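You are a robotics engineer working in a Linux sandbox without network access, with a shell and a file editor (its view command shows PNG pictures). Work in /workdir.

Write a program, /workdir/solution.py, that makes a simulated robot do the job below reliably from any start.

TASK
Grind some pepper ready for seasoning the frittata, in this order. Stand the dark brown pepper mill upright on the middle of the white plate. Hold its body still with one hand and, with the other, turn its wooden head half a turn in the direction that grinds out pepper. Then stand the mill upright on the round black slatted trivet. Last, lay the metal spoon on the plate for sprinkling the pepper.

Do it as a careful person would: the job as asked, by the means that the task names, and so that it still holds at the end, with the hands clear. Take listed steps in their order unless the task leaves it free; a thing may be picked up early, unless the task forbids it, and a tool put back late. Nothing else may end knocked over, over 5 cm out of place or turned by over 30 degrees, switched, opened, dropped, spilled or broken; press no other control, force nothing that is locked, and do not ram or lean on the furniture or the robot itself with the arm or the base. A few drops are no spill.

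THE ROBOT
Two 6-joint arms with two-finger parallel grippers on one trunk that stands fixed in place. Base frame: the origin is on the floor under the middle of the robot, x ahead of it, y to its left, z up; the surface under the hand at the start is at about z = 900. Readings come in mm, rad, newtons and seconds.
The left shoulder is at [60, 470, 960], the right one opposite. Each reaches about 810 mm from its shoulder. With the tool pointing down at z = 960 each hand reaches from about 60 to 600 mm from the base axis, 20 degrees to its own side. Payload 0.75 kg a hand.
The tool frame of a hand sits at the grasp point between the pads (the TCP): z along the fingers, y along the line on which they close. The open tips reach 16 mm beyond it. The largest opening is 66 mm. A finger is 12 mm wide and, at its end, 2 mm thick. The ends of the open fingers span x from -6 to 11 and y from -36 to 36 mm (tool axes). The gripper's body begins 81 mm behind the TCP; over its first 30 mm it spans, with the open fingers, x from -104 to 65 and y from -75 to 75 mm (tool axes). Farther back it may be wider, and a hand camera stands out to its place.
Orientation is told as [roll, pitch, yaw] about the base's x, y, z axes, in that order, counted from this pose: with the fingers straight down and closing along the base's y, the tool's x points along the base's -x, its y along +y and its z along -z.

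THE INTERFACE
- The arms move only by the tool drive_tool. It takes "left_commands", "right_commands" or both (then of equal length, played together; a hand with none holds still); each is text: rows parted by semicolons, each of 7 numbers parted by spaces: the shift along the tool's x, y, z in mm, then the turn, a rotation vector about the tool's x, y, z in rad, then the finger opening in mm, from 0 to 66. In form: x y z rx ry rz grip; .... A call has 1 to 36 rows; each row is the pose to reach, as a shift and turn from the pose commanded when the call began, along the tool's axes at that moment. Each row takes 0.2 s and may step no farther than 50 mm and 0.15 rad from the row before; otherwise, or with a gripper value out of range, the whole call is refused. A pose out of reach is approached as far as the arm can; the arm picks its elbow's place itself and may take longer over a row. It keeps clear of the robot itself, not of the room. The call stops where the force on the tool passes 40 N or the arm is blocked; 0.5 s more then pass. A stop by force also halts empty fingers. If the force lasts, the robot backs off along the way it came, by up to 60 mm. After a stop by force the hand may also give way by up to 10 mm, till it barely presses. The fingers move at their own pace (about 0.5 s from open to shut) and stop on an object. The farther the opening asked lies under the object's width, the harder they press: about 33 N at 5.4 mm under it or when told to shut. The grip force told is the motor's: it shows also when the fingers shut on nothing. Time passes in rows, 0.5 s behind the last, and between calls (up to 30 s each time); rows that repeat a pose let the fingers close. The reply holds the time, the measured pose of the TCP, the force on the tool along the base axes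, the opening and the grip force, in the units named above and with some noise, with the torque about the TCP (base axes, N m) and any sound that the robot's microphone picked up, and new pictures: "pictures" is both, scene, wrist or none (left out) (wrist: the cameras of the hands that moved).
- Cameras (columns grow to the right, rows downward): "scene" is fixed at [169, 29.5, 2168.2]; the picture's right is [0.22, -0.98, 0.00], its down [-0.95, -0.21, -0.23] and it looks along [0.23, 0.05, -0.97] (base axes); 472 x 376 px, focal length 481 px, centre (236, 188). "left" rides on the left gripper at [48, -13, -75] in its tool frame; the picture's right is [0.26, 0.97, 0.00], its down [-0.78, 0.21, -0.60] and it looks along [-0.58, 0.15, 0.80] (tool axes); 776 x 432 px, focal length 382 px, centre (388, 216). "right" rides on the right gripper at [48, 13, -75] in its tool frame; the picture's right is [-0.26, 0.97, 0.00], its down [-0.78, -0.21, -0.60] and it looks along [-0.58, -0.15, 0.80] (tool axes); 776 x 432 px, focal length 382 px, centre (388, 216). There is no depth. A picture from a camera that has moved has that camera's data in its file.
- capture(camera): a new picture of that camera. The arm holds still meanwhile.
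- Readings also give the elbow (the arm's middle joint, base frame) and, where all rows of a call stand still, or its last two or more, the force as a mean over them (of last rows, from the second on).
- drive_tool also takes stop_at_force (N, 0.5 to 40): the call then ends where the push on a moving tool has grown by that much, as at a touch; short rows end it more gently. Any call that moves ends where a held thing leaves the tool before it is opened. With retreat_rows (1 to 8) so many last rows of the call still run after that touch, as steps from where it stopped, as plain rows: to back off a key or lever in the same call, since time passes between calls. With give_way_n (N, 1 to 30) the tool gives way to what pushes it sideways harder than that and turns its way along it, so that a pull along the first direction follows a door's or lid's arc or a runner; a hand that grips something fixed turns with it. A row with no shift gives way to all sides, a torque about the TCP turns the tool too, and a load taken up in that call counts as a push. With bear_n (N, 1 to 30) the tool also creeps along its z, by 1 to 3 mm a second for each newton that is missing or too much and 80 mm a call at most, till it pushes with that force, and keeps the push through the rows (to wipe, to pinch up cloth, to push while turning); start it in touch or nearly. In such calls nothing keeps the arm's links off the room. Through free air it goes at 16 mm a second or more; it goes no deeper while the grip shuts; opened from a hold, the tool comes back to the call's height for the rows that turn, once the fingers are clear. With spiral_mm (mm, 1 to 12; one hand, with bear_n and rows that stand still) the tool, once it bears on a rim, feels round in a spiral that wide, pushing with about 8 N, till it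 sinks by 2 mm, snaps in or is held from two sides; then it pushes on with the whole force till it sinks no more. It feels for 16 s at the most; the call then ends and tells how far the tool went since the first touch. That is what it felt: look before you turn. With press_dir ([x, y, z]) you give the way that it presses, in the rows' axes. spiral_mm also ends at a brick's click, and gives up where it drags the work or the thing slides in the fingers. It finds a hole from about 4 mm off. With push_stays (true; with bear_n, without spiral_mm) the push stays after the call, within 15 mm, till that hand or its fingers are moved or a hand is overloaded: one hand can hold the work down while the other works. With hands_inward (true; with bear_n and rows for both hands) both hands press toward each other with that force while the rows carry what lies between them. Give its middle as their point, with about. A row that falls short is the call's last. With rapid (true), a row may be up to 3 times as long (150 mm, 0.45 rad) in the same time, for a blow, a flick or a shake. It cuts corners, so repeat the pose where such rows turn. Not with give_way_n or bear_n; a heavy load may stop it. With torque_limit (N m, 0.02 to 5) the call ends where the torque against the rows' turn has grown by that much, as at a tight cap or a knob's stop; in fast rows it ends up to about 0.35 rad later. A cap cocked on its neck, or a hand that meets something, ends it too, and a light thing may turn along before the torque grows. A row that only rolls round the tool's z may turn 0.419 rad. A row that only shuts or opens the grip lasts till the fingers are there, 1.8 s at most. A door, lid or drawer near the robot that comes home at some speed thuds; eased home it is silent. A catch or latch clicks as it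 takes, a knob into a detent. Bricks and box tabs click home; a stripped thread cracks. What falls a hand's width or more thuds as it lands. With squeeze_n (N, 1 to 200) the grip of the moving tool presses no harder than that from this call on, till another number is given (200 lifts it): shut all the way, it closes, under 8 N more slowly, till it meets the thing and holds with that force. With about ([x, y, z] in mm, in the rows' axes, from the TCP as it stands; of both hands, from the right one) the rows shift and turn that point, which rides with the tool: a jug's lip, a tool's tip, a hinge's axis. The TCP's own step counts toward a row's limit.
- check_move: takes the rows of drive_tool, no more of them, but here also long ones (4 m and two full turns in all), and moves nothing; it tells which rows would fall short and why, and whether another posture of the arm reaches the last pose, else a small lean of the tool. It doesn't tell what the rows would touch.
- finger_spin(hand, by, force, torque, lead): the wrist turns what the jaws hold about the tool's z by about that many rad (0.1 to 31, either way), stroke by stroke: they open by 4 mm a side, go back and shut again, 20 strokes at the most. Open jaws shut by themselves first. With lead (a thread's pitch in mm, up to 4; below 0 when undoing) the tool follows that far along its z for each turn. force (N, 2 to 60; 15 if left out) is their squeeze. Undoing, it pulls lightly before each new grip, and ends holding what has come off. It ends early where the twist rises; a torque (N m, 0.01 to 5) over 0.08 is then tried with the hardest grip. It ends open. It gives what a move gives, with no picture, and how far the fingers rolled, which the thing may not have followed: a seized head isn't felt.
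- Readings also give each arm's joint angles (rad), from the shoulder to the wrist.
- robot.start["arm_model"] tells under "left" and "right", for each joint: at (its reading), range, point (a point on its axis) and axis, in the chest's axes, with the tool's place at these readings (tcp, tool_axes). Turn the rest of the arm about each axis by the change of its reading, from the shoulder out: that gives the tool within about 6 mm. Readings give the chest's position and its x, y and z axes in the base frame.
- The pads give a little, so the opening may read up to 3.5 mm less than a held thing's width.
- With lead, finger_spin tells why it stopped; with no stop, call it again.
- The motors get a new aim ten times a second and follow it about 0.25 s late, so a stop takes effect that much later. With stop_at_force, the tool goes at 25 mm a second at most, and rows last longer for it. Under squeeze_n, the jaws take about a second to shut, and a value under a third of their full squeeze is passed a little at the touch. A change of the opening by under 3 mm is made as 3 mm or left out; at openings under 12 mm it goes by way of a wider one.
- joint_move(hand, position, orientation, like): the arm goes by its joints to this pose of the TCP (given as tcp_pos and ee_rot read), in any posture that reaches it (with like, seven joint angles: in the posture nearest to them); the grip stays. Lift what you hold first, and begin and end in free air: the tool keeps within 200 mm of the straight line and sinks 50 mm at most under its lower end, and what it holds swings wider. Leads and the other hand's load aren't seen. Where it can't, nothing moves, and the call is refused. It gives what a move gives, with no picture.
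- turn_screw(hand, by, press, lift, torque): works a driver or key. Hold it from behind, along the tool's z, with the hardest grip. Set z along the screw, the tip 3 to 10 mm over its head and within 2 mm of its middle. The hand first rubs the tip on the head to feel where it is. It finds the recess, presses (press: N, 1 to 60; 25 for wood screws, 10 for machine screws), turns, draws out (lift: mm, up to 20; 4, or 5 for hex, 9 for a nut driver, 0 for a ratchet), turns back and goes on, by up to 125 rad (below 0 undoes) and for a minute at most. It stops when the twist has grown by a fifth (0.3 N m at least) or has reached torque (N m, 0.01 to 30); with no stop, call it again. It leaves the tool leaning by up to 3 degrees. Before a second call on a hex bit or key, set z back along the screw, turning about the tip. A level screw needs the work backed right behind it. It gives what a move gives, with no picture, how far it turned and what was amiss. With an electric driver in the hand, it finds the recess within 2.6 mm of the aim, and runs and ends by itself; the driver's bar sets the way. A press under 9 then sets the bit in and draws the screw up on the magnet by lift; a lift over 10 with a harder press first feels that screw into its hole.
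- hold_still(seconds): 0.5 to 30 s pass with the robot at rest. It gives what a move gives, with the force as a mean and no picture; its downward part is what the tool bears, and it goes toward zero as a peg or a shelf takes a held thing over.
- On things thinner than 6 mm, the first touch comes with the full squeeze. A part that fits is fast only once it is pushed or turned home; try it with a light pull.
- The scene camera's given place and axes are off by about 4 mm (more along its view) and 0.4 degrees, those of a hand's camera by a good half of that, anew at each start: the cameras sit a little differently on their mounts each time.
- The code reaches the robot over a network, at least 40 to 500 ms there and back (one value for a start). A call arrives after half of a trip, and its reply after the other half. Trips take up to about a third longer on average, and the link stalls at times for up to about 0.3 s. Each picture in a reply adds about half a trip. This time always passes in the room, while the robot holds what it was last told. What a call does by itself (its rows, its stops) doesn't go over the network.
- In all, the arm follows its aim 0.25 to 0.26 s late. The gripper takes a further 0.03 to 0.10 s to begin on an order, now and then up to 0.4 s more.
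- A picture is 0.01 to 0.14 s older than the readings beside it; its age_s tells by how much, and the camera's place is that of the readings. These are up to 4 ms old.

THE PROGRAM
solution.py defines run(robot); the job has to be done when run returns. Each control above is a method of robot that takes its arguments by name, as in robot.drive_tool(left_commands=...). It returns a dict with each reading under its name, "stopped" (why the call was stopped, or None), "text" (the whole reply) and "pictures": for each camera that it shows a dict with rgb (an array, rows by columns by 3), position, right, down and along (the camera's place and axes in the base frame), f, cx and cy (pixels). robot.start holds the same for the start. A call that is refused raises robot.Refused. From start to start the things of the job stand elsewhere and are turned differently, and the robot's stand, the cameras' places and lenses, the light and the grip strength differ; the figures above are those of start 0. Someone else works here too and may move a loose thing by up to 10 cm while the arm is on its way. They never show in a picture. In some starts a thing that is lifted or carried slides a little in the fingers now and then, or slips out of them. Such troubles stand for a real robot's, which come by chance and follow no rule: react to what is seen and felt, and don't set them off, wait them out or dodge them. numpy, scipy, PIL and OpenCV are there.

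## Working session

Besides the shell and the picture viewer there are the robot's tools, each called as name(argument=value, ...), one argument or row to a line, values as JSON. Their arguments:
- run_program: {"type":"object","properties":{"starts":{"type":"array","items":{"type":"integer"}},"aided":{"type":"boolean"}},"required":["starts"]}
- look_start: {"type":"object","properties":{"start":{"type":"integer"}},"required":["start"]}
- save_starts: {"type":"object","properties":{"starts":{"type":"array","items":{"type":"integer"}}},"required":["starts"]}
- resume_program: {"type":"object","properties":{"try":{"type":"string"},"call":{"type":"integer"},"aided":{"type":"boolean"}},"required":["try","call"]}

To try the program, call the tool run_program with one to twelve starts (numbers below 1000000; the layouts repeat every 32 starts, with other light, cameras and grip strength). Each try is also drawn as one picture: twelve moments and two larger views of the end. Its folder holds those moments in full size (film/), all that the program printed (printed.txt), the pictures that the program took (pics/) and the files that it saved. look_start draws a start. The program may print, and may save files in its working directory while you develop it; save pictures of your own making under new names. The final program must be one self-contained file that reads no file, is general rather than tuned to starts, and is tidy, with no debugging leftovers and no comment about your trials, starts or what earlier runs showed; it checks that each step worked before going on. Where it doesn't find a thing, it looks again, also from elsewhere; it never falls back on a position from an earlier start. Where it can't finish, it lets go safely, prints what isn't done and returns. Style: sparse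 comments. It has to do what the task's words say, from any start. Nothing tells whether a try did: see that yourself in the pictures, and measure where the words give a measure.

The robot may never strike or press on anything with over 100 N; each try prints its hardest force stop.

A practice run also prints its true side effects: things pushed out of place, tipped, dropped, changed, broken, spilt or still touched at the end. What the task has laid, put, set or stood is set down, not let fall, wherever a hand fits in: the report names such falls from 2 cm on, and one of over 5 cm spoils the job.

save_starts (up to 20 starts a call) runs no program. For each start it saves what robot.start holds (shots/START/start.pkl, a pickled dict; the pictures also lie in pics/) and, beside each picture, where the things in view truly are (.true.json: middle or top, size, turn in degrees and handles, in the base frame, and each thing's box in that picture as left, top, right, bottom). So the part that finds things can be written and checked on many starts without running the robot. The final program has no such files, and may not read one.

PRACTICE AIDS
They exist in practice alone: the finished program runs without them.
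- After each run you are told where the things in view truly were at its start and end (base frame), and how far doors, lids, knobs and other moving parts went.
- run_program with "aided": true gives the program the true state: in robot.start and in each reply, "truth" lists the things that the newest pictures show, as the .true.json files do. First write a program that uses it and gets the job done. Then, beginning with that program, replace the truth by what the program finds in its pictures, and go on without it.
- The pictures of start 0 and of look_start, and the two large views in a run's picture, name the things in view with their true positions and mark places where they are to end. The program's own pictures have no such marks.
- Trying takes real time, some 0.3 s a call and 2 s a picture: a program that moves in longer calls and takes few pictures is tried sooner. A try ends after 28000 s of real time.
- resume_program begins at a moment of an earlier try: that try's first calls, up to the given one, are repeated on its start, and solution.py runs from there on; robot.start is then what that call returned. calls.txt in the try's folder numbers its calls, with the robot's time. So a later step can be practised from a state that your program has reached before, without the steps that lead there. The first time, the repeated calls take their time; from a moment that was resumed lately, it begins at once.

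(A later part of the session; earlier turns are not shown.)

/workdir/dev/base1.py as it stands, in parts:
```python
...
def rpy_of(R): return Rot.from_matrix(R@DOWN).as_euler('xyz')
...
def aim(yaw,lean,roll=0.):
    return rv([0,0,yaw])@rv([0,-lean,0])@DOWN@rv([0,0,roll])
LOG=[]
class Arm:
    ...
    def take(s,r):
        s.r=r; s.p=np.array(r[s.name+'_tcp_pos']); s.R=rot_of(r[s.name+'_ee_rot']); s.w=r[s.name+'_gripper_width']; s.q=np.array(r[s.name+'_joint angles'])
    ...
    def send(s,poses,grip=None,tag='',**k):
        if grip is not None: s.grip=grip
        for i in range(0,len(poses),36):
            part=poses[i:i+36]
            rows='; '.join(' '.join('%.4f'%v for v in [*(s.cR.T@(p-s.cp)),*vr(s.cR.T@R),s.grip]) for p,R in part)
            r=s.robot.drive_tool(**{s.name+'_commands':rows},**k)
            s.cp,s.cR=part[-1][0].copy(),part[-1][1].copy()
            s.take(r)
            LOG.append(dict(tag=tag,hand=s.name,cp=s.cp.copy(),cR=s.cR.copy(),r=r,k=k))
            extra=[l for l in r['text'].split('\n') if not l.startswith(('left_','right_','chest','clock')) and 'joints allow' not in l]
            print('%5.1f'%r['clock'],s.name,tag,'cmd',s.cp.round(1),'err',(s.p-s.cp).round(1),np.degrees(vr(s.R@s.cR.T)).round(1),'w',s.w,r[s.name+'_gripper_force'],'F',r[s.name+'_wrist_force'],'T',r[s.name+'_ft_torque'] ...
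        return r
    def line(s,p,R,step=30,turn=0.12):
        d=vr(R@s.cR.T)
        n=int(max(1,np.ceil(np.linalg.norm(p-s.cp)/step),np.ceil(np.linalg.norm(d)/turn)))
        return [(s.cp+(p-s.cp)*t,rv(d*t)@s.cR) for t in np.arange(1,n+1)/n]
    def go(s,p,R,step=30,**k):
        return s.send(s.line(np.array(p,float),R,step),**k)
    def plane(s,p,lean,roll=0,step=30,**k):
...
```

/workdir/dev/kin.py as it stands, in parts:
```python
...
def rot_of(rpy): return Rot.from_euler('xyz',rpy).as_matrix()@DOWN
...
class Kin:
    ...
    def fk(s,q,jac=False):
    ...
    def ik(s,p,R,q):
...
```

```bash
cd /workdir; cat > dev/sysid.py <<'E'
import sys,pickle; sys.path.insert(0,'dev')
from kin import *
np.set_printoptions(linewidth=200,suppress=True,precision=2)
run,s=sys.argv[1],sys.argv[2]
st=pickle.load(open(f'shots/{s}/start.pkl','rb'))
log=pickle.load(open(f'runs/{run}/log.pkl','rb'))
K={n:Kin(st,n) for n in('left','right')}
for i,l in enumerate(log[:int(sys.argv[3])]):
    if 'prev' in l: continue
    n=l['hand']; r=l['r']; q=np.array(r[n+'_joint angles'])[[0,1,3,4,5,6]]
    p,R=K[n].fk(q); pr=np.array(r[n+'_tcp_pos']); Rr=rot_of(r[n+'_ee_rot'])
    qr=K[n].ik(pr,Rr,q); qc=K[n].ik(l['cp'],l['cR'],q)
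    print(i,l['tag'].ljust(5),'qc',np.degrees(qc).round(1),'e',np.degrees(q-qc),'fk',(p-pr).round(1),'dp',(pr-l['cp']).round(1))
E
python3 dev/sysid.py 005_start0 0 72
```

```text
0 to    qc [ 20.   27.3  32.6   0.  120.1  -0.1] e [ 0.11 -0.49  0.91 -0.12 -0.16  0.34] fk [-0.3 -0.4 -0.2] dp [-1.7  0.5 -0.1]
1 wait  qc [ 20.   27.3  32.6   0.  120.1  -0.1] e [ 0.11  0.08 -0.01 -0.12  0.07  0.34] fk [ 0.1 -0.  -0.1] dp [-0.3 -0.5 -0.5]
2 step  qc [ 20.   30.7  24.3   0.  125.1  -0.1] e [ 0.11 -0.29  0.82 -0.12 -0.28  0.34] fk [ 0.   0.  -0.5] dp [-0.7 -0.4 -0.8]
3 step  qc [ 20.   37.8   8.5   0.  133.7  -0.1] e [ 0.11 -6.53 14.3  -0.12 -7.62  0.34] fk [ 0.1  0.1 -0.1] dp [-1.2 -0.3 -8.1]
4 step  qc [ 20.   29.7  23.5   0.  126.8  -0.1] e [ 0.23  1.7   0.   -0.12 -1.23  0.17] fk [-0.1 -0.2  0.2] dp [  0.4  -1.5 -22.2]
5 step  qc [ 20.   29.4  22.7   0.  127.9  -0.1] e [ 0.23  1.98 -0.   -0.12 -1.67  0.17] fk [-0.1 -0.2 -0.1] dp [ -1.3  -0.9 -28.5]
6 step  qc [ 20.   42.7  -2.9   0.  140.1  -0.1] e [  0.23 -13.75  34.38  -0.12 -18.99   0.17] fk [-0.4 -0.2 -0.2] dp [  2.7  -2.2 -38.1]
7 step  qc [ 20.   35.   14.2   0.  130.9  -0.1] e [  0.23  -8.41  23.68  -0.12 -13.86   0.17] fk [-0.1  0.1 -0.2] dp [  2.6  -2.5 -38.4]
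8 step  qc [ 20.   30.7  24.3   0.  125.1  -0.1] e [  0.23  -6.02  18.64  -0.12 -11.28   0.17] fk [-0.4  0.1  0.1] dp [  1.8  -2.1 -37.7]
9 step  qc [ 20.   27.3  32.6   0.  120.1  -0.1] e [ 0.23 -3.7  14.2  -0.12 -9.21  0.17] fk [-0.2  0.  -0.2] dp [  2.2  -2.3 -37.8]
10 step  qc [ 20.   23.4  39.3   0.  117.4  -0.1] e [ 0.23 -2.69 12.13 -0.12 -8.32  0.06] fk [ 0.2 -0.1  0.2] dp [  2.2  -2.2 -37.8]
11 step  qc [ 20.   20.1  44.6   0.  115.4  -0.1] e [ 0.23 -2.09 10.93 -0.12 -7.66  0.06] fk [-0.1 -0.2  0. ] dp [  2.2  -2.  -37.5]
12 step  qc [ 20.   17.2  49.2   0.  113.7  -0.1] e [ 0.23 -1.57  9.75 -0.12 -7.06  0.06] fk [-0.1  0.   0.2] dp [  2.5  -2.3 -36.5]
13 step  qc [ 20.   20.1  44.6   0.  115.4  -0.1] e [ 0.23 -4.1  11.9  -0.12 -8.17  0.06] fk [-0.2  0.1 -0.2] dp [ -3.   -0.3 -27.1]
14 step  qc [ 20.   23.4  39.3   0.  117.4  -0.1] e [ 0.23 -4.7  13.16 -0.12 -8.89  0.17] fk [-0.1  0.1 -0. ] dp [ -2.6  -0.6 -27.3]
15 step  qc [ 20.   27.3  32.6   0.  120.1  -0.1] e [ 0.23 -5.59 15.   -0.12 -9.73  0.17] fk [-0.2  0.1 -0.4] dp [ -2.2  -0.7 -26.6]
16 step  qc [ 19.4  27.3  32.6   0.  120.1  -0.1] e [ 0.46 -5.43 14.62 -0.12 -9.45  0.17] fk [-0.1 -0.5 -0.2] dp [ -2.8  -1.9 -26.2]
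17 step  qc [ 18.7  27.4  32.5   0.  120.2  -0.1] e [ 0.3  -5.47 14.69 -0.   -9.48  0.17] fk [-0.1  0.3 -0.1] dp [ -2.5  -1.9 -26.3]
18 step  qc [ 19.4  27.3  32.6   0.  120.1  -0.1] e [ 0.06 -5.43 14.62 -0.   -9.45  0.17] fk [-0.4  0.1  0.1] dp [ -1.6   0.1 -26.5]
19 step  qc [ 20.   27.3  32.6   0.  120.1  -0.1] e [ 0.11 -5.42 14.89 -0.   -9.73  0.17] fk [-0.2 -0.1  0.2] dp [ -1.4  -0.3 -28. ]
20 roll  qc [ 20.   27.3  32.6   0.  120.1  -1.8] e [ 0.11 -5.42 14.72 -0.   -9.55  0.28] fk [0.1 0.1 0.6] dp [ -2.   -0.4 -27.6]
21 roll  qc [ 20.   27.3  32.6  -0.  120.1  -5.8] e [ 0.11 -5.42 14.72  0.   -9.56  0.57] fk [0.1 0.1 0.6] dp [ -2.   -0.4 -27.6]
22 roll  qc [ 20.   27.3  32.6   0.  120.1  -4.1] e [ 0.11 -5.31 14.72 -0.   -9.56 -0.12] fk [ 0.4  0.1 -0.2] dp [ -2.   -0.5 -27.7]
23 roll  qc [ 20.   27.3  32.6   0.  120.1  -0.1] e [ 0.23 -5.3  14.71 -0.12 -9.55 -0.23] fk [ 0.1 -0.4 -0.2] dp [ -1.9  -0.5 -27.7]
24 to    qc [30.  28.2 43.3  0.  63.5 -0.1] e [ 0.31 -2.9   9.51 -0.81 -6.5   0.57] fk [-0.1 -0.1 -0.8] dp [ -3.3   0.9 -23.3]
25 wait  qc [30.  28.2 43.3  0.  63.5 -0.1] e [ 0.31 -2.84  9.51 -0.81 -6.73  0.57] fk [0.3 0.1 0. ] dp [ -3.1   0.4 -24.2]
26 step  qc [30.  29.5 39.1  0.  66.4 -0.1] e [ 0.31 -3.37 11.07 -0.81 -7.71  0.57] fk [0.3 0.3 0.2] dp [ -2.3  -0.2 -27.3]
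27 step  qc [30.  31.2 34.1  0.  69.8 -0.1] e [ 0.31 -4.4  12.92 -0.81 -8.47  0.57] fk [0.1 0.3 0.3] dp [ -2.6   0.2 -27. ]
28 step  qc [30.  33.7 27.4  0.  73.9 -0.1] e [  0.43  -6.35  16.78  -0.81 -10.43   0.57] fk [-0.3 -0.7  0.1] dp [ -3.6   0.6 -27.4]
29 step  qc [30.  41.  11.2  0.  82.8 -0.1] e [  0.43 -12.    28.24  -0.81 -16.24   0.57] fk [-0.5 -1.   0.3] dp [ -2.5   0.4 -27.8]
30 step  qc [30.  33.7 27.4  0.  73.9 -0.1] e [ 0.43 -4.64 15.   -0.81 -9.4   0.57] fk [-0.3 -0.6 -0.5] dp [  0.3  -1.8 -34.7]
31 step  qc [30.  31.2 34.1  0.  69.8 -0.1] e [ 0.43 -2.1  12.34 -0.81 -8.18  0.57] fk [-0.4 -0.7 -0.3] dp [  3.1  -3.4 -47.6]
32 step  qc [30.  29.5 39.1  0.  66.4 -0.1] e [ 0.43 -1.19 10.56 -0.81 -7.37  0.57] fk [-0.2 -0.7  0.3] dp [  2.8  -3.3 -47.9]
33 step  qc [30.  28.2 43.3  0.  63.5 -0.1] e [ 0.43 -0.55  9.11 -0.81 -6.62  0.57] fk [-0.6 -0.5  0.3] dp [  2.8  -3.4 -46.5]
34 step  qc [30.  25.1 48.5  0.  61.5 -0.1] e [ 0.43 -0.1   8.37 -0.81 -6.45  0.57] fk [-0.3 -0.5  0.8] dp [  2.8  -3.6 -47.2]
35 step  qc [30.  22.2 53.1  0.  59.7 -0.1] e [ 0.43 -0.07  8.35 -0.81 -6.45  0.57] fk [-0.4 -0.4  0.1] dp [  1.9  -3.  -46.9]
36 step  qc [30.  19.6 57.2  0.  58.3 -0.1] e [ 0.43  0.26  7.64 -0.93 -6.07  0.63] fk [-0.1 -0.2  0.3] dp [  2.   -3.1 -46.2]
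37 step  qc [30.  22.2 53.1  0.  59.7 -0.1] e [ 0.48 -2.36  9.15 -0.98 -6.74  0.74] fk [-0.2 -0.5  0.5] dp [ -4.3   0.4 -28.7]
38 step  qc [30.  25.1 48.5  0.  61.5 -0.1] e [ 0.48 -2.68  9.58 -0.98 -6.85  0.74] fk [-0.2 -0.1  0.4] dp [ -4.2  -0.  -27.5]
39 step  qc [30.  28.2 43.3  0.  63.5 -0.1] e [ 0.48 -2.9  10.08 -0.98 -7.13  0.74] fk [ 0.1 -0.3  0.4] dp [ -3.5  -0.4 -27.3]
40 step  qc [29.5 28.2 43.3  0.  63.5 -0.1] e [ 0.37 -2.84  9.92 -0.52 -7.02  0.17] fk [-0.1  0.2  0.3] dp [ -3.3  -1.1 -26.8]
41 step  qc [29.1 28.2 43.3  0.  63.5 -0.1] e [ 0.55 -2.75  9.84 -0.7  -7.04  0.17] fk [ 0.3 -0.1 -0.2] dp [ -4.   -2.3 -26.7]
42 step  qc [29.5 28.2 43.3  0.  63.5 -0.1] e [ 0.26 -2.73  9.8  -0.81 -7.02  0.46] fk [ 0.  -0.2 -0.1] dp [ -2.    0.9 -26.8]
43 step  qc [30.  28.2 43.3  0.  63.5 -0.1] e [ 0.2  -2.72 10.08 -0.81 -7.31  0.57] fk [0.2 0.6 0. ] dp [ -1.6   0.5 -28.4]
44 roll  qc [30.  28.2 43.3  0.  63.5 -1.8] e [ 0.31 -2.72  9.97 -0.58 -7.02  0.57] fk [-0.3 -0.3  0. ] dp [ -2.5  -0.  -28.2]
45 roll  qc [30.  28.2 43.3  0.  63.5 -5.8] e [ 0.31 -2.73 10.08 -0.69 -7.31  0.68] fk [-0.3 -0.2 -0.2] dp [ -1.9  -0.1 -28.2]
46 roll  qc [30.  28.2 43.3  0.  63.5 -4.1] e [ 0.31 -2.72  9.68 -0.58 -6.91  0.17] fk [-0.1 -0.1  0.4] dp [ -2.6  -0.3 -26.7]
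47 roll  qc [30.  28.2 43.3  0.  63.5 -0.1] e [ 0.31 -2.72  9.68 -0.52 -6.91 -0.23] fk [-0.1  0.2  0.1] dp [ -2.6  -0.7 -26.4]
48 to    qc [45.  26.2 71.1  0.1  2.7 -0.1] e [-0.08  0.63  3.74 -3.48 -4.33  2.95] fk [ 0.1 -0.1  0.1] dp [ -0.5   1.3 -24.8]
49 wait  qc [45.  26.2 71.1  0.1  2.7 -0.1] e [-0.08  0.68  3.86 -3.42 -4.5   2.84] fk [ 0.1  0.2 -0.1] dp [ -0.4   1.  -25.7]
50 step  qc [45.  25.9 69.6  0.1  4.5 -0.1] e [-0.02  0.93  4.81 -1.44 -5.06  0.91] fk [-0.4  0.  -0.5] dp [ -0.1   0.7 -34.5]
51 step  qc [45.  25.8 68.   0.   6.3 -0.1] e [-0.02  1.11  5.   -1.94 -5.09  1.29] fk [0.4 0.5 0.1] dp [  0.1  -0.4 -38.9]
52 step  qc [45.  25.7 66.3  0.   8.1 -0.1] e [ 0.09  1.22  5.24 -5.02 -5.16  4.38] fk [0.2 0.4 0.5] dp [  0.6  -1.5 -42.6]
53 step  qc [45.  25.6 64.4  0.  10.  -0.1] e [ 0.21  1.26  5.6  -4.56 -5.33  3.97] fk [-0.6 -0.4  0.1] dp [  1.3  -2.  -45.2]
54 step  qc [45.  25.7 66.3  0.   8.1 -0.1] e [ 0.21  1.16  4.33 -6.63 -4.53  5.98] fk [-0.1  0.2  0.5] dp [  0.8  -2.4 -36.1]
55 step  qc [45.  25.8 68.   0.   6.3 -0.1] e [ 0.21  1.05  4.03 -8.47 -4.41  7.77] fk [-0.2  0.4 -0.1] dp [ -0.   -2.3 -32. ]
56 step  qc [45.  25.9 69.6  0.1  4.5 -0.1] e [ 0.21  0.93  3.49 -8.94 -4.09  8.3 ] fk [ 0.3  0.3 -0.4] dp [ -1.4  -2.4 -26.6]
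57 step  qc [45.  26.2 71.1  0.1  2.7 -0.1] e [ 0.21  0.8   3.17 -7.61 -3.81  7.02] fk [0.1 0.4 0.7] dp [ -2.2  -2.5 -24.4]
58 step  qc [45.  24.1 74.5  0.2  1.4 -0.2] e [ 0.21  3.02  3.38  3.14 -4.41 -4.18] fk [-0.1  0.4  0.1] dp [  2.1  -5.  -49.4]
59 step  qc [45.  22.  77.8  1.5  0.2 -1.5] e [ 0.21  3.29  3.25  4.6  -4.54 -5.3 ] fk [ 0.3  0.3 -0.1] dp [  2.9  -4.6 -50.1]
60 step  qc [45.  20.1 80.9 -0.3 -0.9  0.3] e [ 0.32  3.27  3.25  5.98 -4.53 -6.74] fk [-0.6 -0.3 -0.1] dp [  2.8  -4.5 -49.4]
61 step  qc [45.  22.  77.8  1.6  0.2 -1.6] e [ 0.32  1.28  4.11  5.32 -5.06 -6.02] fk [-0.2 -0.3  0. ] dp [ -1.5  -0.4 -32.6]
62 step  qc [45.  24.1 74.5  0.2  1.4 -0.2] e [ 0.32  0.73  4.58  7.2  -5.21 -7.85] fk [ 0.1 -0.  -0.4] dp [ -3.3   0.3 -29.6]
63 step  qc [45.  26.2 71.1  0.1  2.7 -0.1] e [ 0.32  0.51  4.83  8.49 -5.3  -9.25] fk [-0.   0.4  0.5] dp [ -3.6  -0.2 -30. ]
64 step  qc [44.6 26.2 71.1  0.1  2.7 -0.1] e [ 0.4   0.68  4.38  8.61 -4.9  -9.25] fk [0.2 0.4 0.4] dp [ -4.   -1.7 -29.3]
65 step  qc [44.2 26.2 71.1  0.1  2.7 -0.1] e [ 0.42  0.67  4.28  8.32 -4.85 -8.74] fk [0.  0.  1.3] dp [ -3.9  -1.6 -29.4]
66 step  qc [44.6 26.2 71.1  0.1  2.7 -0.1] e [  0.11   0.79   4.26  11.99  -4.84 -12.35] fk [ 0.4  0.3 -0.2] dp [ -1.2   0.8 -29.4]
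67 step  qc [45.  26.2 71.1  0.1  2.7 -0.1] e [  0.21   0.8    4.26  13.42  -4.84 -13.95] fk [-0.   0.  -0.1] dp [ -1.4   0.4 -29.5]
68 roll  qc [45.  26.2 71.1  0.1  2.7 -1.8] e [  0.21   0.8    4.14  11.62  -4.73 -12.27] fk [0.3 0.2 0.7] dp [ -1.8  -0.1 -29.7]
69 roll  qc [45.  26.2 71.1 -0.   2.7 -5.7] e [  0.21   0.8    4.14  12.    -4.61 -12.64] fk [0.2 0.4 0.6] dp [ -1.8  -0.3 -30. ]
70 roll  qc [45.  26.2 71.1  0.   2.7 -4.1] e [  0.21   0.8    4.14  10.7   -4.84 -11.46] fk [0.3 0.4 1.1] dp [ -1.8  -0.4 -29.7]
71 roll  qc [45.  26.2 71.1  0.1  2.7 -0.1] e [  0.32   0.8    4.14  12.68  -4.9  -13.95] fk [-0.6 -0.4  1.2] dp [ -1.6  -0.4 -29.6]
```

```bash
cd /workdir; cat > dev/explore3.py <<'E'
D=np.radians
def run(robot):
  try:
    L,Rt=Arm(robot,'left'),Arm(robot,'right')
    A=Rt
    def jm(p,R):
        r=robot.joint_move(hand='right',position=[float(x) for x in p],orientation=[float(x) for x in rpy_of(R)])
        A.cp,A.cR=np.array(p,float),R; A.take(r); LOG.append(dict(tag='jm',hand=A.name,cp=A.cp.copy(),cR=A.cR.copy(),r=r))
    def hs(t):
        r=robot.hold_still(seconds=t); A.take(r); LOG.append(dict(tag='hold',hand=A.name,cp=A.cp.copy(),cR=A.cR.copy(),r=r))
    jm([330,-400,1100],aim(0,0)); hs(2)
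    A.send([(A.cp,A.cR)]*6,tag='wait')
    for (r,az,z,lean) in [(450,40,1060,0),(330,30,1000,10),(520,55,1060,10),(560,55,1020,75),(700,62,1020,80)]:
        a=D(az); p=np.array([A.S[0]+r*np.cos(a),A.S[1]+r*np.sin(a),z])
        A.plane(p+[0,0,0],D(lean),tag='to'); hs(2)
        A.send([(A.cp,A.cR)]*6,tag='wait')
        u=np.array([np.cos(a),np.sin(a),0]); v=np.array([-u[1],u[0],0])
        for d in [-UP*10,-UP*10,UP*10,UP*10,UP*10,0*UP,-UP*10,-u*10,-u*10,-u*10,0*UP,u*10,u*10,u*10,v*5,v*5,-v*5,-v*5]:
            A.plane(A.cp+d,D(lean),tag='step')
    A.plane([330,-400,1000],0,tag='to')
    A.go([330,-400,935],A.cR,tag='to')
    r=A.go([330,-400,890],A.cR,step=5,tag='touch',stop_at_force=5); print(r['text'])
    A.cp=A.p.copy()
    A.send([(A.cp,A.cR)]*3,tag='wait')
    for i in range(4): A.go(A.cp+UP*10,A.cR,tag='up')
    A.go(A.cp-UP*20,A.cR,tag='dn')
    for i in range(8): A.go(A.cp-UP*4,A.cR,tag='dn')
    A.go(A.cp+UP*60,A.cR,tag='up')
  finally:
    for l in LOG: l['r'].pop('truth',None)
    pickle.dump(LOG,open('log.pkl','wb'))
E
cat dev/base1.py dev/explore3.py | sed "s/            print('%5.1f'/            0 and print('%5.1f'/" > solution.py
sed -i "s/'fk',(p-pr).round(1),'dp',(pr-l\['cp'\]).round(1))/'dp',(pr-l['cp']).round(1),r[n+'_wrist_force'],pr[2])/; s/'qc',np.degrees(qc).round(1)/np.degrees(qc)[[1,2,4]].round(1)/" dev/sysid.py
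```

```text
(no output)
```

run_program(
  starts=[0],
)

```text
start 0: the program ran to its end; ended at 161 s after 126 calls; force stops 0; side effects: none; picture: runs/006_start0/film.png
truly, at the start (base frame, mm): pepper mill middle [592.0, 68.0, 1001.0], turned -90.0 degrees; dinner plate middle [356.0, 43.0, 912.0], turned 77.0 degrees; pepper mill head middle [592.0, 68.0, 1090.0], turned to 0.0 degrees (shut 0.0, open 360.0); trivet top [425.0, 410.0, 918.0], turned 134.0 degrees; spoon middle [346.0, -273.0, 909.0], turned 67.0 degrees; trivet middle [425.0, 410.0, 909.0], turned 134.0 degrees; salt mill head middle [630.0, -510.0, 1052.0], turned to 0.0 degrees (shut 0.0, open 360.0); oven temperature dial middle [219.0, 530.0, 796.0], turned to 0.0 degrees (shut 0.0, open 260.0); salt mill middle [630.0, -510.0, 963.0], turned -90.0 degrees; back left burner knob middle [598.0, 308.0, 917.0], turned to 0.0 degrees (shut 0.0, open 180.0)
truly, at the end (base frame, mm): pepper mill middle [592.0, 68.0, 1001.0], turned -90.0 degrees; dinner plate middle [356.0, 43.0, 912.0], turned 77.0 degrees; pepper mill head middle [592.0, 68.0, 1090.0], turned to 0.0 degrees (shut 0.0, open 360.0); trivet top [425.0, 410.0, 918.0], turned 134.0 degrees; spoon middle [346.0, -273.0, 909.0], turned 67.0 degrees; trivet middle [425.0, 410.0, 909.0], turned 134.0 degrees; salt mill middle [630.0, -510.0, 963.0], turned -90.0 degrees; oven temperature dial middle [219.0, 530.0, 796.0], turned to 0.0 degrees (shut 0.0, open 260.0); back left burner knob middle [598.0, 308.0, 917.0], turned to 0.0 degrees (shut 0.0, open 180.0); table fork middle [679.0, -148.0, 1028.0], turned 63.0 degrees
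truly, parts that move: pepper mill head turns from 0 (shut) to 360 (open) degrees: 0 at the start, 0 to 0 on the way, 0 at the end; salt mill head turns from 0 (shut) to 360 (open) degrees: 0 at the start, 0 to 0 on the way, 0 at the end; oven temperature dial turns from 0 (shut) to 260 (open) degrees: 0 at the start, 0 to 0 on the way, 0 at the end; back left burner knob turns from 0 (shut) to 180 (open) degrees: 0 at the start, 0 to 0 on the way, 0 at the end; pepper mill nut turns from 0 (shut) to 180 (open) degrees: 0 at the start, 0 to 0 on the way, 0 at the end; top drawer unit drawer slides from 0 (shut) to 475 (open) mm: 0 at the start, 0 to 0 on the way, 0 at the end; front left burner knob turns from 0 (shut) to 180 (open) degrees: 0 at the start, 0 to 0 on the way, 0 at the end; second drawer unit drawer slides from 0 (shut) to 475 (open) mm: 0 at the start, 0 to 0 on the way, 0 at the end
clock: 145.1
left_tcp_pos: [300.2, 469.2, 1158.1]
left_ee_rot: [0.001, 0.011, 0.0]
left_wrist_force: [-0.5, -0.1, 0.5]
left_ft_torque: [-0.01, -0.03, 0.01]
left_gripper_width: 65.9
left_gripper_force: 0.0
left_joint angles: [0.003, -0.333, 0.0, 1.583, -0.002, 1.904, 0.002]
left_elbow: [18.0, 470.0, 1263.0]
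right_tcp_pos: [329.0, -401.8, 916.7]
right_ee_rot: [-0.005, 0.002, 0.253]
right_wrist_force: [-3.3, -0.8, -2.0]
right_ft_torque: [0.11, -0.33, -0.04]
right_gripper_width: 65.9
right_gripper_force: 0.1
right_joint angles: [0.253, -0.14, 0.0, 2.229, -0.005, 1.054, 0.0]
right_elbow: [76.9, -465.8, 1265.1]
right joints allow a turn about the tool's z of: [2.967, -2.967]
chest position: [0.0, 0.0, 960.1]
chest axes: [[1.0, 0.0, 0.0], [0.0, 1.0, 0.0], [0.0, 0.0, 1.0]]
stopped in row 6 (right hand): the force on the tool changed by as much as was asked; the commanded pose now lies on the row's line, as far along as the tool got
```

```bash
cd /workdir; python3 dev/sysid.py 006_start0 0 200 | tr -s ' '
```

```text
0 jm [-14.8 98.2 96.6] e [-0.32 -0.11 -0.22 -0.01 0.38 -0.16] dp [-0.4 -1.9 1.5] [1.3, 0.2, 6.8] 1101.5
1 hold [-14.8 98.2 96.6] e [-0.2 -0.11 0.01 -0.01 0.15 -0.16] dp [-0.5 -1.1 0.3] [0.8, -1.6, 5.5] 1100.3
2 wait [-14.8 98.2 96.6] e [-0.15 0. 0.12 -0.01 0.15 -0.1 ] dp [-0.5 -0.9 -0.2] [-1.8, -2.1, 4.3] 1099.8
3 to [18.6 64.8 96.6] e [-0.41 0.04 0.93 0.12 -0. 0.05] dp [-0.2 -3.9 -5.3] [-15.3, -12.8, -9.9] 1054.7
4 hold [18.6 64.8 96.6] e [-0.41 0.32 0.53 0.12 0.11 -0.06] dp [ 0.5 -2.9 -5.1] [-12.8, -11.2, -8.1] 1054.9
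5 wait [18.6 64.8 96.6] e [-0.29 0.32 0.47 0.17 0.11 -0.06] dp [ 0.5 -2.6 -4.9] [-10.4, -10.1, -5.5] 1055.1
6 step [18.4 67.1 94.6] e [-0.29 0.54 -0.41 0.17 0.54 -0.06] dp [ 1.4 -1.6 -2. ] [6.5, 4.7, 7.9] 1048.0
7 step [18.2 69.2 92.6] e [-0.29 0.68 -0.53 0.17 0.63 -0.06] dp [ 1.4 -1.1 -2.4] [6.6, 4.8, 7.3] 1037.6
8 step [18.4 67.1 94.6] e [-0.18 0.54 0.62 0.17 0.02 -0.06] dp [-0.1 -1.9 -7.5] [-13.8, -11.6, -10.1] 1042.5
9 step [18.6 64.8 96.6] e [-0.18 0.32 0.93 0.17 -0.12 -0.06] dp [-0.4 -2. -7.5] [-14.8, -12.7, -10.6] 1052.5
10 step [18.9 62.4 98.7] e [-0.18 0.3 0.86 0.17 -0.2 -0.06] dp [-0.2 -1.7 -6.3] [-15.3, -15.0, -11.2] 1063.7
11 step [18.9 62.4 98.7] e [-0.18 0.3 0.63 0.17 -0.09 -0.06] dp [-0. -1.5 -5.8] [-15.6, -13.5, -11.1] 1064.2
12 step [18.6 64.8 96.6] e [-0.18 0.61 -0.56 0.17 0.51 -0.06] dp [ 1.4 -0.1 -2.2] [5.0, 3.2, 7.6] 1057.8
13 step [16.3 68.2 95.5] e [-0.18 2.47 -0.51 0.17 0.42 -0.06] dp [ 3.8 1.7 -17. ] [18.2, 15.5, 7.5] 1043.0
14 step [14.1 71.4 94.5] e [-0.18 2.37 -0.31 0.17 0.33 -0.06] dp [ 3.5 1.8 -16.5] [16.3, 14.7, 6.9] 1043.5
15 step [12. 74.4 93.6] e [-0.18 2.37 -0.34 0.17 0.31 -0.06] dp [ 3.5 1.8 -15.7] [15.8, 13.2, 7.9] 1044.3
16 step [12. 74.4 93.6] e [-0.18 2.31 -0.23 0.17 0.31 -0.06] dp [ 3.2 1.5 -16. ] [15.7, 13.0, 5.5] 1044.0
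17 step [14.1 71.4 94.5] e [-0.18 0.19 1.18 0.17 -0.41 -0.06] dp [-1.1 -1.8 -7.6] [-14.5, -11.3, -8.5] 1052.4
18 step [16.3 68.2 95.5] e [-0.18 0.18 0.98 0.17 -0.26 -0.06] dp [-0.7 -1.8 -6.9] [-15.4, -12.3, -9.8] 1053.1
19 step [18.6 64.8 96.6] e [-0.18 0.21 1.04 0.17 -0.29 -0.06] dp [-0.8 -1.9 -7.4] [-16.2, -13.0, -9.2] 1052.6
20 step [18.6 64.8 96.6] e [-0.36 0.32 0.94 0.17 -0.24 -0.06] dp [ 0.4 -2.5 -6.7] [-9.1, -8.7, -3.9] 1053.3
21 step [18.6 64.8 96.6] e [-0.25 0.3 0.91 0.17 -0.25 -0.06] dp [ 0.2 -2.2 -7. ] [-4.7, -6.3, -3.3] 1053.0
22 step [18.6 64.8 96.6] e [ 0.16 0.32 0.88 0.17 -0.29 -0.12] dp [-2.3 0.8 -7. ] [-0.6, 0.7, 3.9] 1053.0
23 step [18.6 64.8 96.6] e [ 0.39 0.32 0.87 -0.17 -0.23 0.05] dp [-2.7 1. -6.8] [-15.5, -10.9, -9.7] 1053.2
24 to [-10.6 113.9 66.7] e [ 0.43 1.75 -0.29 -0.11 0.5 0.05] dp [ 0.1 2.1 -8.5] [12.0, 7.4, 3.9] 991.5
25 hold [-10.6 113.9 66.7] e [ 0.2 1.58 0. -0.11 0.21 0.05] dp [-0.4 1. -9.6] [10.5, 7.6, 1.8] 990.4
26 wait [-10.6 113.9 66.7] e [ 0.2 1.58 0.11 -0.11 0.21 0.05] dp [-0.6 0.7 -9.7] [9.3, 7.4, 1.9] 990.3
27 step [-10.1 115.4 64.7] e [ 0.2 1.1 -0.28 -0.11 0.46 0.05] dp [-0.1 0.8 -4.8] [7.8, 6.0, 4.9] 985.2
28 step [ -9.6 116.8 62.8] e [ 0.2 0.56 -0.23 -0.11 0.66 0.05] dp [-0.6 0.2 -2. ] [3.4, 3.9, 5.7] 978.0
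29 step [-10.1 115.4 64.7] e [ 0.2 1.1 0.8 -0.11 0.06 0.05] dp [ -3.5 -1.4 -10.7] [-3.8, -2.0, -7.9] 979.3
30 step [-10.6 113.9 66.7] e [ 0.2 1.58 0.8 -0.11 -0.02 0.05] dp [ -2.8 -0.8 -12.9] [-1.0, -0.4, -10.0] 987.1
31 step [-11. 112.4 68.7] e [ 0.08 1.47 0.74 -0.11 0.04 0.05] dp [ -2.4 -0.9 -13.2] [-1.1, 1.2, -10.5] 996.8
32 step [-11. 112.4 68.7] e [ 0.08 1.47 0.74 -0.11 0.15 0.05] dp [ -2.2 -0.9 -12.7] [-0.9, 0.5, -8.4] 997.3
33 step [-10.6 113.9 66.7] e [ 0.08 1.06 -0.29 -0.11 0.61 0.05] dp [ 0.1 0.5 -4.8] [9.0, 6.9, 5.3] 995.2
34 step [-12.4 115.8 66.7] e [ 0.08 1.68 -0.26 -0.11 0.37 0.05] dp [ 0.9 0.8 -8.1] [12.4, 7.3, 4.1] 991.9
35 step [-14.3 117.6 66.8] e [ 0.08 1.73 -0.36 -0.11 0.3 0.05] dp [ 1.4 1.3 -7.9] [12.1, 7.7, 4.6] 992.1
36 step [-16.2 119.4 66.9] e [ 0.08 1.75 -0.24 -0.11 0.16 0.05] dp [ 1.5 1.3 -7.6] [11.3, 7.5, 3.5] 992.4
37 step [-16.2 119.4 66.9] e [ 0.08 1.64 -0.18 -0.11 0.04 0.05] dp [ 1. 1. -7.7] [12.4, 7.1, 3.6] 992.3
38 step [-14.3 117.6 66.8] e [ 0.08 0.02 1.02 -0.11 0.19 0.05] dp [-4.8 -2.8 -6.1] [-9.6, -7.6, -4.5] 993.9
39 step [-12.4 115.8 66.7] e [ 0.08 0.07 1.11 -0.11 -0.03 0.05] dp [-4.7 -2.4 -7.1] [-9.3, -6.3, -3.9] 992.9
40 step [-10.6 113.9 66.7] e [ 0.08 0.14 1.09 -0.11 -0.02 0.05] dp [-4.3 -2.2 -7. ] [-10.5, -7.2, -4.7] 993.0
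41 step [-10.6 113.9 66.7] e [-0.27 0.14 0.98 -0.11 -0.02 0.05] dp [-2.6 -4. -6.2] [-7.8, -5.8, -4.5] 993.8
42 step [-10.5 113.9 66.7] e [-0.22 0.12 0.95 -0.11 -0.02 0.05] dp [-2.9 -3.2 -6.1] [-7.0, -6.5, -4.6] 993.9
43 step [-10.6 113.9 66.7] e [ 0.25 0.14 0.81 0. -0.02 -0.06] dp [-3.6 -0.8 -5.6] [-8.6, -4.5, -6.8] 994.4
44 step [-10.6 113.9 66.7] e [ 0.2 0.14 0.69 0. -0.02 -0.12] dp [-3.5 -0.3 -5.3] [-7.7, -2.8, -3.7] 994.7
45 to [27.4 51.5 91.1] e [-0.11 -0.32 1.75 0. -0.22 0.05] dp [-1.5 -3.7 -7.1] [-13.8, -20.4, -11.5] 1052.9
46 hold [27.4 51.5 91.1] e [-0.11 -0.03 1.24 0. -0.04 0.05] dp [-1.3 -2.6 -6.6] [-11.6, -17.6, -8.5] 1053.4
47 wait [27.4 51.5 91.1] e [-0.11 -0.03 1.12 0. -0.04 0.05] dp [-1.3 -2.4 -6.4] [-10.7, -14.2, -7.8] 1053.6
48 step [26.9 54.2 88.9] e [ 0. 0.46 -0.42 0. 0.83 0.16] dp [-0.3 -0.9 -2.2] [3.7, 6.2, 8.9] 1047.8
49 step [26.6 56.7 86.7] e [ 0. 0.82 -0.36 0. 0.76 0.16] dp [-0.1 -0.5 -5.8] [5.9, 9.6, 7.7] 1034.2
50 step [26.9 54.2 88.9] e [0. 0.46 0.9 0. 0.03 0.16] dp [-0.9 -1.5 -9.7] [-11.9, -18.6, -11.4] 1040.3
51 step [27.4 51.5 91.1] e [0. 0.25 0.72 0. 0.13 0.16] dp [-0.8 -1.6 -7.2] [-14.2, -21.2, -11.2] 1052.8
52 step [28.1 48.5 93.5] e [0. 0.36 0.52 0. 0.28 0.16] dp [-0.4 -1. -6.5] [-15.9, -22.2, -13.2] 1063.5
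53 step [28.1 48.5 93.5] e [0. 0.42 0.35 0. 0.28 0.16] dp [-0.4 -0.9 -6.3] [-15.3, -21.5, -12.0] 1063.7
54 step [27.4 51.5 91.1] e [ 0. 1.06 -0.48 0. 0.64 0.16] dp [ 0.4 0.6 -7.4] [6.9, 10.4, 8.3] 1052.6
55 step [24.7 55.9 89.4] e [ 0. 2.7 -0.51 0. 0.58 0.16] dp [ 2.4 2.8 -22.3] [16.4, 23.9, 9.0] 1037.7
56 step [22.1 60. 87.9] e [ 0. 2.66 -0.54 0. 0.58 0.16] dp [ 2.3 2.8 -20.6] [15.4, 21.2, 8.8] 1039.4
57 step [19.7 63.7 86.6] e [ 0. 2.78 -0.77 0. 0.7 0.16] dp [ 2.4 3.2 -19.7] [12.9, 20.9, 8.4] 1040.3
58 step [19.7 63.7 86.6] e [ 0. 2.66 -0.59 0. 0.7 0.16] dp [ 2.1 2.9 -19.9] [14.0, 19.1, 7.1] 1040.1
59 step [22.1 60. 87.9] e [0. 0.37 0.72 0. 0.07 0.16] dp [-1. -1.4 -7.3] [-13.2, -18.3, -11.6] 1052.7
60 step [24.7 55.9 89.4] e [ 0. 0.23 0.86 0. -0.05 0.16] dp [-1.2 -1.9 -7.4] [-15.0, -19.8, -10.9] 1052.6
61 step [27.4 51.5 91.1] e [0. 0.25 0.83 0. 0.07 0.16] dp [-1.2 -1.4 -7.5] [-15.7, -21.6, -11.4] 1052.5
62 step [27.4 51.5 91.1] e [-0.38 0.36 0.62 0. -0.05 0.16] dp [ 1.8 -2.2 -7. ] [1.3, 1.3, 2.9] 1053.0
63 step [27.4 51.4 91.2] e [-0.3 0.63 0.08 0. 0.45 0.05] dp [ 1.6 -2. -6.6] [-13.9, -21.9, -12.0] 1053.4
64 step [27.4 51.5 91.1] e [ 0.03 0.65 0.04 0. 0.12 -0.07] dp [-0.3 1.1 -6.7] [3.1, 4.8, 6.1] 1053.3
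65 step [27.4 51.5 91.1] e [ 0.12 0.66 0.03 0. 0.13 -0.12] dp [-0.9 1.2 -6.9] [1.0, 2.7, 2.8] 1053.1
66 to [ 11.8 112.7 -19.4] e [0.12 0.11 0.04 0.01 0.41 0.04] dp [-1. 0.3 -2.7] [2.5, 3.4, 6.7] 1017.3
67 hold [ 11.8 112.7 -19.4] e [0.12 0.16 0.16 0.01 0.41 0.04] dp [-1.2 -0.2 -3.8] [-0.1, 1.6, 5.3] 1016.2
68 wait [ 11.8 112.7 -19.4] e [0.12 0.16 0.16 0.01 0.41 0.04] dp [-1.3 -0.2 -4.5] [-0.1, 0.1, 4.2] 1015.5
69 step [ 12.9 113.3 -21.2] e [ 0.12 0.2 -0.12 -0.11 0.53 0.04] dp [-0.5 0.8 -2.8] [1.0, 4.1, 6.5] 1007.2
70 step [ 14.1 114. -23. ] e [ 0.12 0.02 -0.05 -0.11 0.59 0.04] dp [-0.8 0.6 -1.7] [1.6, 4.8, 6.2] 998.3
71 step [ 12.9 113.3 -21.2] e [ 0.12 1.29 0.57 -0.11 0.13 0.16] dp [ -1.7 -0.8 -17.2] [-3.4, -3.0, -5.2] 992.8
72 step [ 11.8 112.7 -19.4] e [ 0.12 2.17 0.73 -0.16 0. 0.16] dp [ -1.7 -0.5 -27.7] [-1.1, -1.6, -10.0] 992.3
73 step [ 10.8 111.9 -17.6] e [ 0.12 2.14 0.9 -0.51 -0.07 0.44] dp [ -1.6 -0.6 -28.2] [-2.5, -0.2, -11.3] 1001.8
74 step [ 10.8 111.9 -17.6] e [ 0. 2.14 0.79 -0.51 0.04 0.44] dp [ -1.7 -0.5 -27.4] [-2.1, -0.4, -9.8] 1002.6
75 step [ 11.8 112.7 -19.4] e [ 0. 1.08 0.04 -0.39 0.52 0.33] dp [ -0.5 0.8 -12.5] [5.1, 6.7, 1.7] 1007.5
76 step [ 10.2 115. -20.2] e [ 0.01 2.26 -0.15 -0.16 0.46 0.33] dp [ 0.8 2.2 -22. ] [10.0, 13.3, -2.6] 998.0
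77 step [ 8.7 117.2 -20.9] e [ 0.01 2.23 -0.36 -0.16 0.58 0.33] dp [ 1.2 2.5 -20.7] [9.0, 13.6, -4.0] 999.3
78 step [ 7.1 119.5 -21.5] e [ 0.01 2.21 -0.19 -0.28 0.32 0.33] dp [ 1. 2.3 -20.5] [9.4, 13.7, -3.3] 999.5
79 step [ 7.1 119.5 -21.5] e [ 0.01 2.15 0.04 -0.28 0.32 0.33] dp [ 0.5 1.6 -20.5] [8.5, 13.3, -2.7] 999.5
80 step [ 8.7 117.2 -20.9] e [ 0.01 0.57 0.84 -0.28 -0.05 0.33] dp [ -2. -2.1 -11.3] [-8.0, -10.7, -1.3] 1008.7
81 step [ 10.2 115. -20.2] e [ 0.01 0.25 0.94 -0.28 -0.11 0.33] dp [-2.4 -2.5 -9.3] [-9.4, -12.3, -0.5] 1010.7
82 step [ 11.8 112.7 -19.4] e [ 0. 0.28 0.96 -0.28 -0.17 0.33] dp [-2.3 -2.3 -9.1] [-9.2, -13.2, -0.8] 1010.9
83 step [ 11.8 112.7 -19.4] e [-0.11 0.39 0.74 0.18 -0.05 -0.47] dp [-0. -3.1 -8.9] [-9.5, -11.1, 0.0] 1011.1
84 step [ 11.8 112.6 -19.4] e [-0.1 0.38 0.64 0.58 -0.06 -0.53] dp [ 0.2 -3.1 -8.8] [-8.3, -12.9, -0.2] 1011.2
85 step [ 11.8 112.7 -19.4] e [ 0.07 0.39 0.62 -0.39 0. 0.16] dp [-2.4 -1.1 -8.4] [-6.9, -10.5, -0.7] 1011.6
86 step [ 11.8 112.7 -19.4] e [0.18 0.39 0.56 0.18 0. 0.04] dp [-2.9 -0.2 -8.2] [-6.6, -6.1, 1.1] 1011.8
87 to [ 36.2 75.8 -12. ] e [-0.01 -0.06 1.67 1.61 -0.35 -1.56] dp [ -0.7 -4.6 -12.1] [-8.5, -19.2, -0.6] 1007.9
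88 hold [ 36.2 75.8 -12. ] e [-0.01 0.22 1.27 1.78 -0.35 -1.68] dp [ -0.3 -3.1 -11.9] [-7.4, -17.3, 0.4] 1008.1
89 wait [ 36.2 75.8 -12. ] e [-0.01 0.22 1.16 1.78 -0.24 -1.68] dp [ -0.4 -2.7 -11.6] [-7.7, -15.2, 0.5] 1008.4
90 step [ 37. 76.5 -13.4] e [-0.01 0.17 0.54 1.78 0.38 -1.67] dp [ 0.1 -1.8 -6.4] [-1.1, -0.9, 4.8] 1003.6
91 step [ 37.8 77. -14.8] e [ 0.11 0.07 0.16 1.73 0.39 -1.67] dp [ 0.4 -1.3 -4.2] [2.3, 4.6, 5.5] 995.8
92 step [ 37. 76.5 -13.4] e [ 0.11 0.92 0.83 1.73 -0.2 -1.56] dp [ -0.2 -1.5 -17.7] [-2.7, -5.6, -1.6] 992.3
93 step [ 36.2 75.8 -12. ] e [ 0.11 1.71 0.87 1.5 -0.12 -1.45] dp [ -0.3 -1.1 -28.5] [-5.1, -11.4, -4.9] 991.5
94 step [ 35.4 75.2 -10.5] e [ 0.11 2.47 1.05 1.9 -0.25 -1.73] dp [ -0. -0.8 -38.8] [-2.6, -5.8, -8.2] 991.2
95 step [ 35.4 75.2 -10.5] e [ 0.11 2.47 0.82 1.9 -0.08 -1.73] dp [ 0.4 -0.3 -37.5] [-1.6, -5.5, -7.9] 992.5
96 step [ 36.2 75.8 -12. ] e [ 0.11 1.71 0.13 2.3 0.45 -2.13] dp [ 0.8 0.3 -23.9] [1.9, 3.2, -0.9] 996.1
97 step [ 34.3 79.2 -13.5] e [ 0.11 3.03 -0.35 1.78 0.47 -1.73] dp [ 1.4 2.6 -35.6] [10.2, 21.7, -4.7] 984.4
98 step [ 32.5 82.5 -14.9] e [ 0.11 2.96 -0.28 1.5 0.41 -1.45] dp [ 1.3 2.4 -34.1] [10.1, 21.1, -5.0] 985.9
99 step [ 30.7 85.6 -16.3] e [ 0.11 2.83 -0.19 1.38 0.34 -1.33] dp [ 1.2 2.4 -33.2] [9.5, 18.8, -4.2] 986.8
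100 step [ 30.7 85.6 -16.3] e [ 0.11 2.72 -0.02 1.32 0.28 -1.33] dp [ 0.9 1.9 -33.1] [6.9, 15.0, -4.7] 986.9
101 step [ 32.5 82.5 -14.9] e [ 0.11 0.95 0.98 1.38 -0.1 -1.33] dp [ -1. -1.8 -18.6] [-6.4, -14.9, -1.7] 1001.4
102 step [ 34.3 79.2 -13.5] e [ 0.11 0.45 0.97 1.38 -0.22 -1.27] dp [ -1. -1.7 -12.8] [-8.4, -18.1, -0.3] 1007.2
103 step [ 36.2 75.8 -12. ] e [ 0.11 0.45 1.16 1.61 -0.41 -1.45] dp [ -1.3 -2.2 -13.9] [-9.6, -19.8, -0.4] 1006.1
104 step [ 36.2 75.8 -12. ] e [-0.13 0.62 0.76 0.81 -0.24 -0.87] dp [ 1.1 -2. -12.5] [-9.2, -19.8, -0.2] 1007.5
105 step [ 36.2 75.8 -12. ] e [-0.14 0.61 0.67 0.69 0.04 -0.53] dp [ 1.3 -2.2 -13.3] [-7.3, -14.3, 1.7] 1006.7
106 step [ 36.2 75.8 -12. ] e [ 0.21 0.62 0.53 0.41 0.05 -0.64] dp [ -1.9 -0.4 -13.1] [-8.6, -15.5, -0.2] 1006.9
107 step [ 36.2 75.8 -12. ] e [ 0.11 0.63 0.53 -1.48 0.05 1.25] dp [ -2.1 0. -13.1] [-7.7, -11.3, 0.4] 1006.9
108 to [-13.8 116.5 77.4] e [ 0.08 0.49 0.93 -0.11 -0.24 -0.12] dp [-2.8 -0.6 -7. ] [-1.2, -0.2, -7.0] 993.0
109 to [ -9.5 125.4 64.1] e [-0.21 -0.52 -0.1 -0.11 0.43 -0.35] dp [-0.5 -1.8 2.9] [2.8, -1.2, 7.1] 937.9
110 touch [ -4.7 130.2 54.5] e [-0.04 -3.32 -2.48 -0.28 5.85 0.05] dp [-1. -1.8 26.7] [-3.3, -0.8, -2.0] 916.7
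111 wait [ -8. 127.8 60.3] e [ 0.27 -0.02 -0.06 0.12 0.81 0.24] dp [-2.4 1. 0.1] [-7.5, -1.2, -3.3] 916.8
112 up [ -9. 126.7 62.4] e [0.27 0.98 0.37 0.12 0.41 0.24] dp [-4.1 0.5 -6.5] [-1.9, -2.7, -9.3] 920.2
113 up [ -9.9 125.5 64.5] e [0.27 1.44 0.23 0.12 0.31 0.36] dp [-3.4 0.7 -8. ] [-0.9, -0.2, -10.0] 928.7
114 up [-10.8 124.2 66.6] e [0.27 1.37 0.27 0.12 0.35 0.36] dp [-3.3 0.7 -7.6] [0.3, -0.5, -10.1] 939.1
115 up [-11.5 122.9 68.6] e [0.27 1.46 0.18 0.12 0.46 0.36] dp [-2.6 1. -7.6] [-0.4, 0.7, -10.2] 949.1
116 dn [ -9.9 125.5 64.5] e [ 0.16 -0.1 -1.09 0.12 1.12 0.24] dp [1.9 1.9 5. ] [1.5, 1.7, 7.2] 941.7
117 dn [ -9.6 126. 63.6] e [ 0.16 -0.06 -0.88 0.12 0.87 0.24] dp [1.8 1.8 4. ] [3.0, 1.0, 7.3] 936.7
118 dn [ -9.2 126.4 62.8] e [ 0.16 -0.09 -0.95 0.12 1.08 0.24] dp [1.6 1.7 5.1] [2.4, 1.3, 8.2] 933.8
119 dn [ -8.8 126.9 62. ] e [ 0.16 -0.19 -1. 0.12 1.12 0.24] dp [1.5 1.7 5.3] [3.3, 0.9, 7.6] 930.0
120 dn [ -8.4 127.3 61.1] e [ 0.16 -0.19 -1.05 0.12 1.17 0.24] dp [1.5 1.8 5.4] [2.4, 0.4, 8.0] 926.1
121 dn [ -8. 127.8 60.3] e [ 0.16 -0.2 -0.87 0.12 1.04 0.24] dp [1.7 1.8 4.8] [3.5, 0.5, 7.9] 921.5
122 dn [ -7.6 128.2 59.4] e [ 0.16 -0.1 -0.78 0.12 0.98 0.24] dp [1.6 1.9 4.4] [2.2, 0.2, 7.4] 917.1
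123 dn [ -7.1 128.6 58.6] e [ 0.27 -0.54 -1.15 0. 1.55 0.53] dp [1.9 1.4 7.6] [5.6, 1.4, 20.6] 916.3
124 dn [ -6.7 129. 57.7] e [ 0.27 -1.21 -1.33 -0.11 1.9 0.93] dp [ 2.2 1.3 11.5] [1.1, 1.1, 32.0] 916.2
125 up [-12.1 121.9 70.3] e [ 0.1 1.22 0.51 -0.11 0.2 0.19] dp [-3.4 -0.2 -8.5] [-0.9, 1.5, -9.6] 956.2
```

```bash
cd /workdir
cat > dev/rect.py <<'E'
import sys,json,cv2,numpy as np
def load(f):
    j=json.load(open(f.replace('.png','.json'))); j={k:np.array(v) if isinstance(v,list) else v for k,v in j.items()}
    j['rgb']=cv2.imread(f)[:,:,::-1].copy(); return j
def rect(p,foot,sc=4):
    C=p['position']; d=foot-C; d[2]=0; d/=np.linalg.norm(d); s=np.array([d[1],-d[0],0])
    a,h=np.meshgrid(np.arange(-60,60,1/sc),np.arange(210,-15,-1/sc))
    X=foot+a[...,None]*s+h[...,None]*np.array([0,0,1.])-C
    u=X@p['right']/(X@p['along'])*p['f']+p['cx']-.5; v=X@p['down']/(X@p['along'])*p['f']+p['cy']-.5
    im=cv2.remap(p['rgb'][:,:,::-1].copy(),u.astype('f4'),v.astype('f4'),cv2.INTER_CUBIC)
    for z in range(0,200,20):
        y=int((210-z)*sc); cv2.line(im,(0,y),(15,y),(0,255,0)); cv2.putText(im,str(z),(17,y+4),0,0.4,(0,255,0))
    return im
if __name__=='__main__':
    ims=[rect(load('runs/003_start0/pics/007_left.png'),np.array([592,68,938.])),rect(load('runs/004_start0/pics/006_left.png'),np.array([592,68,938.])),rect(load('runs/004_start0/pics/043_right.png'),np.array([350,47,906.]))]
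    cv2.imwrite('view/a.png',np.hstack(ims))
E
python3 dev/rect.py
```

```text
(no output)
```

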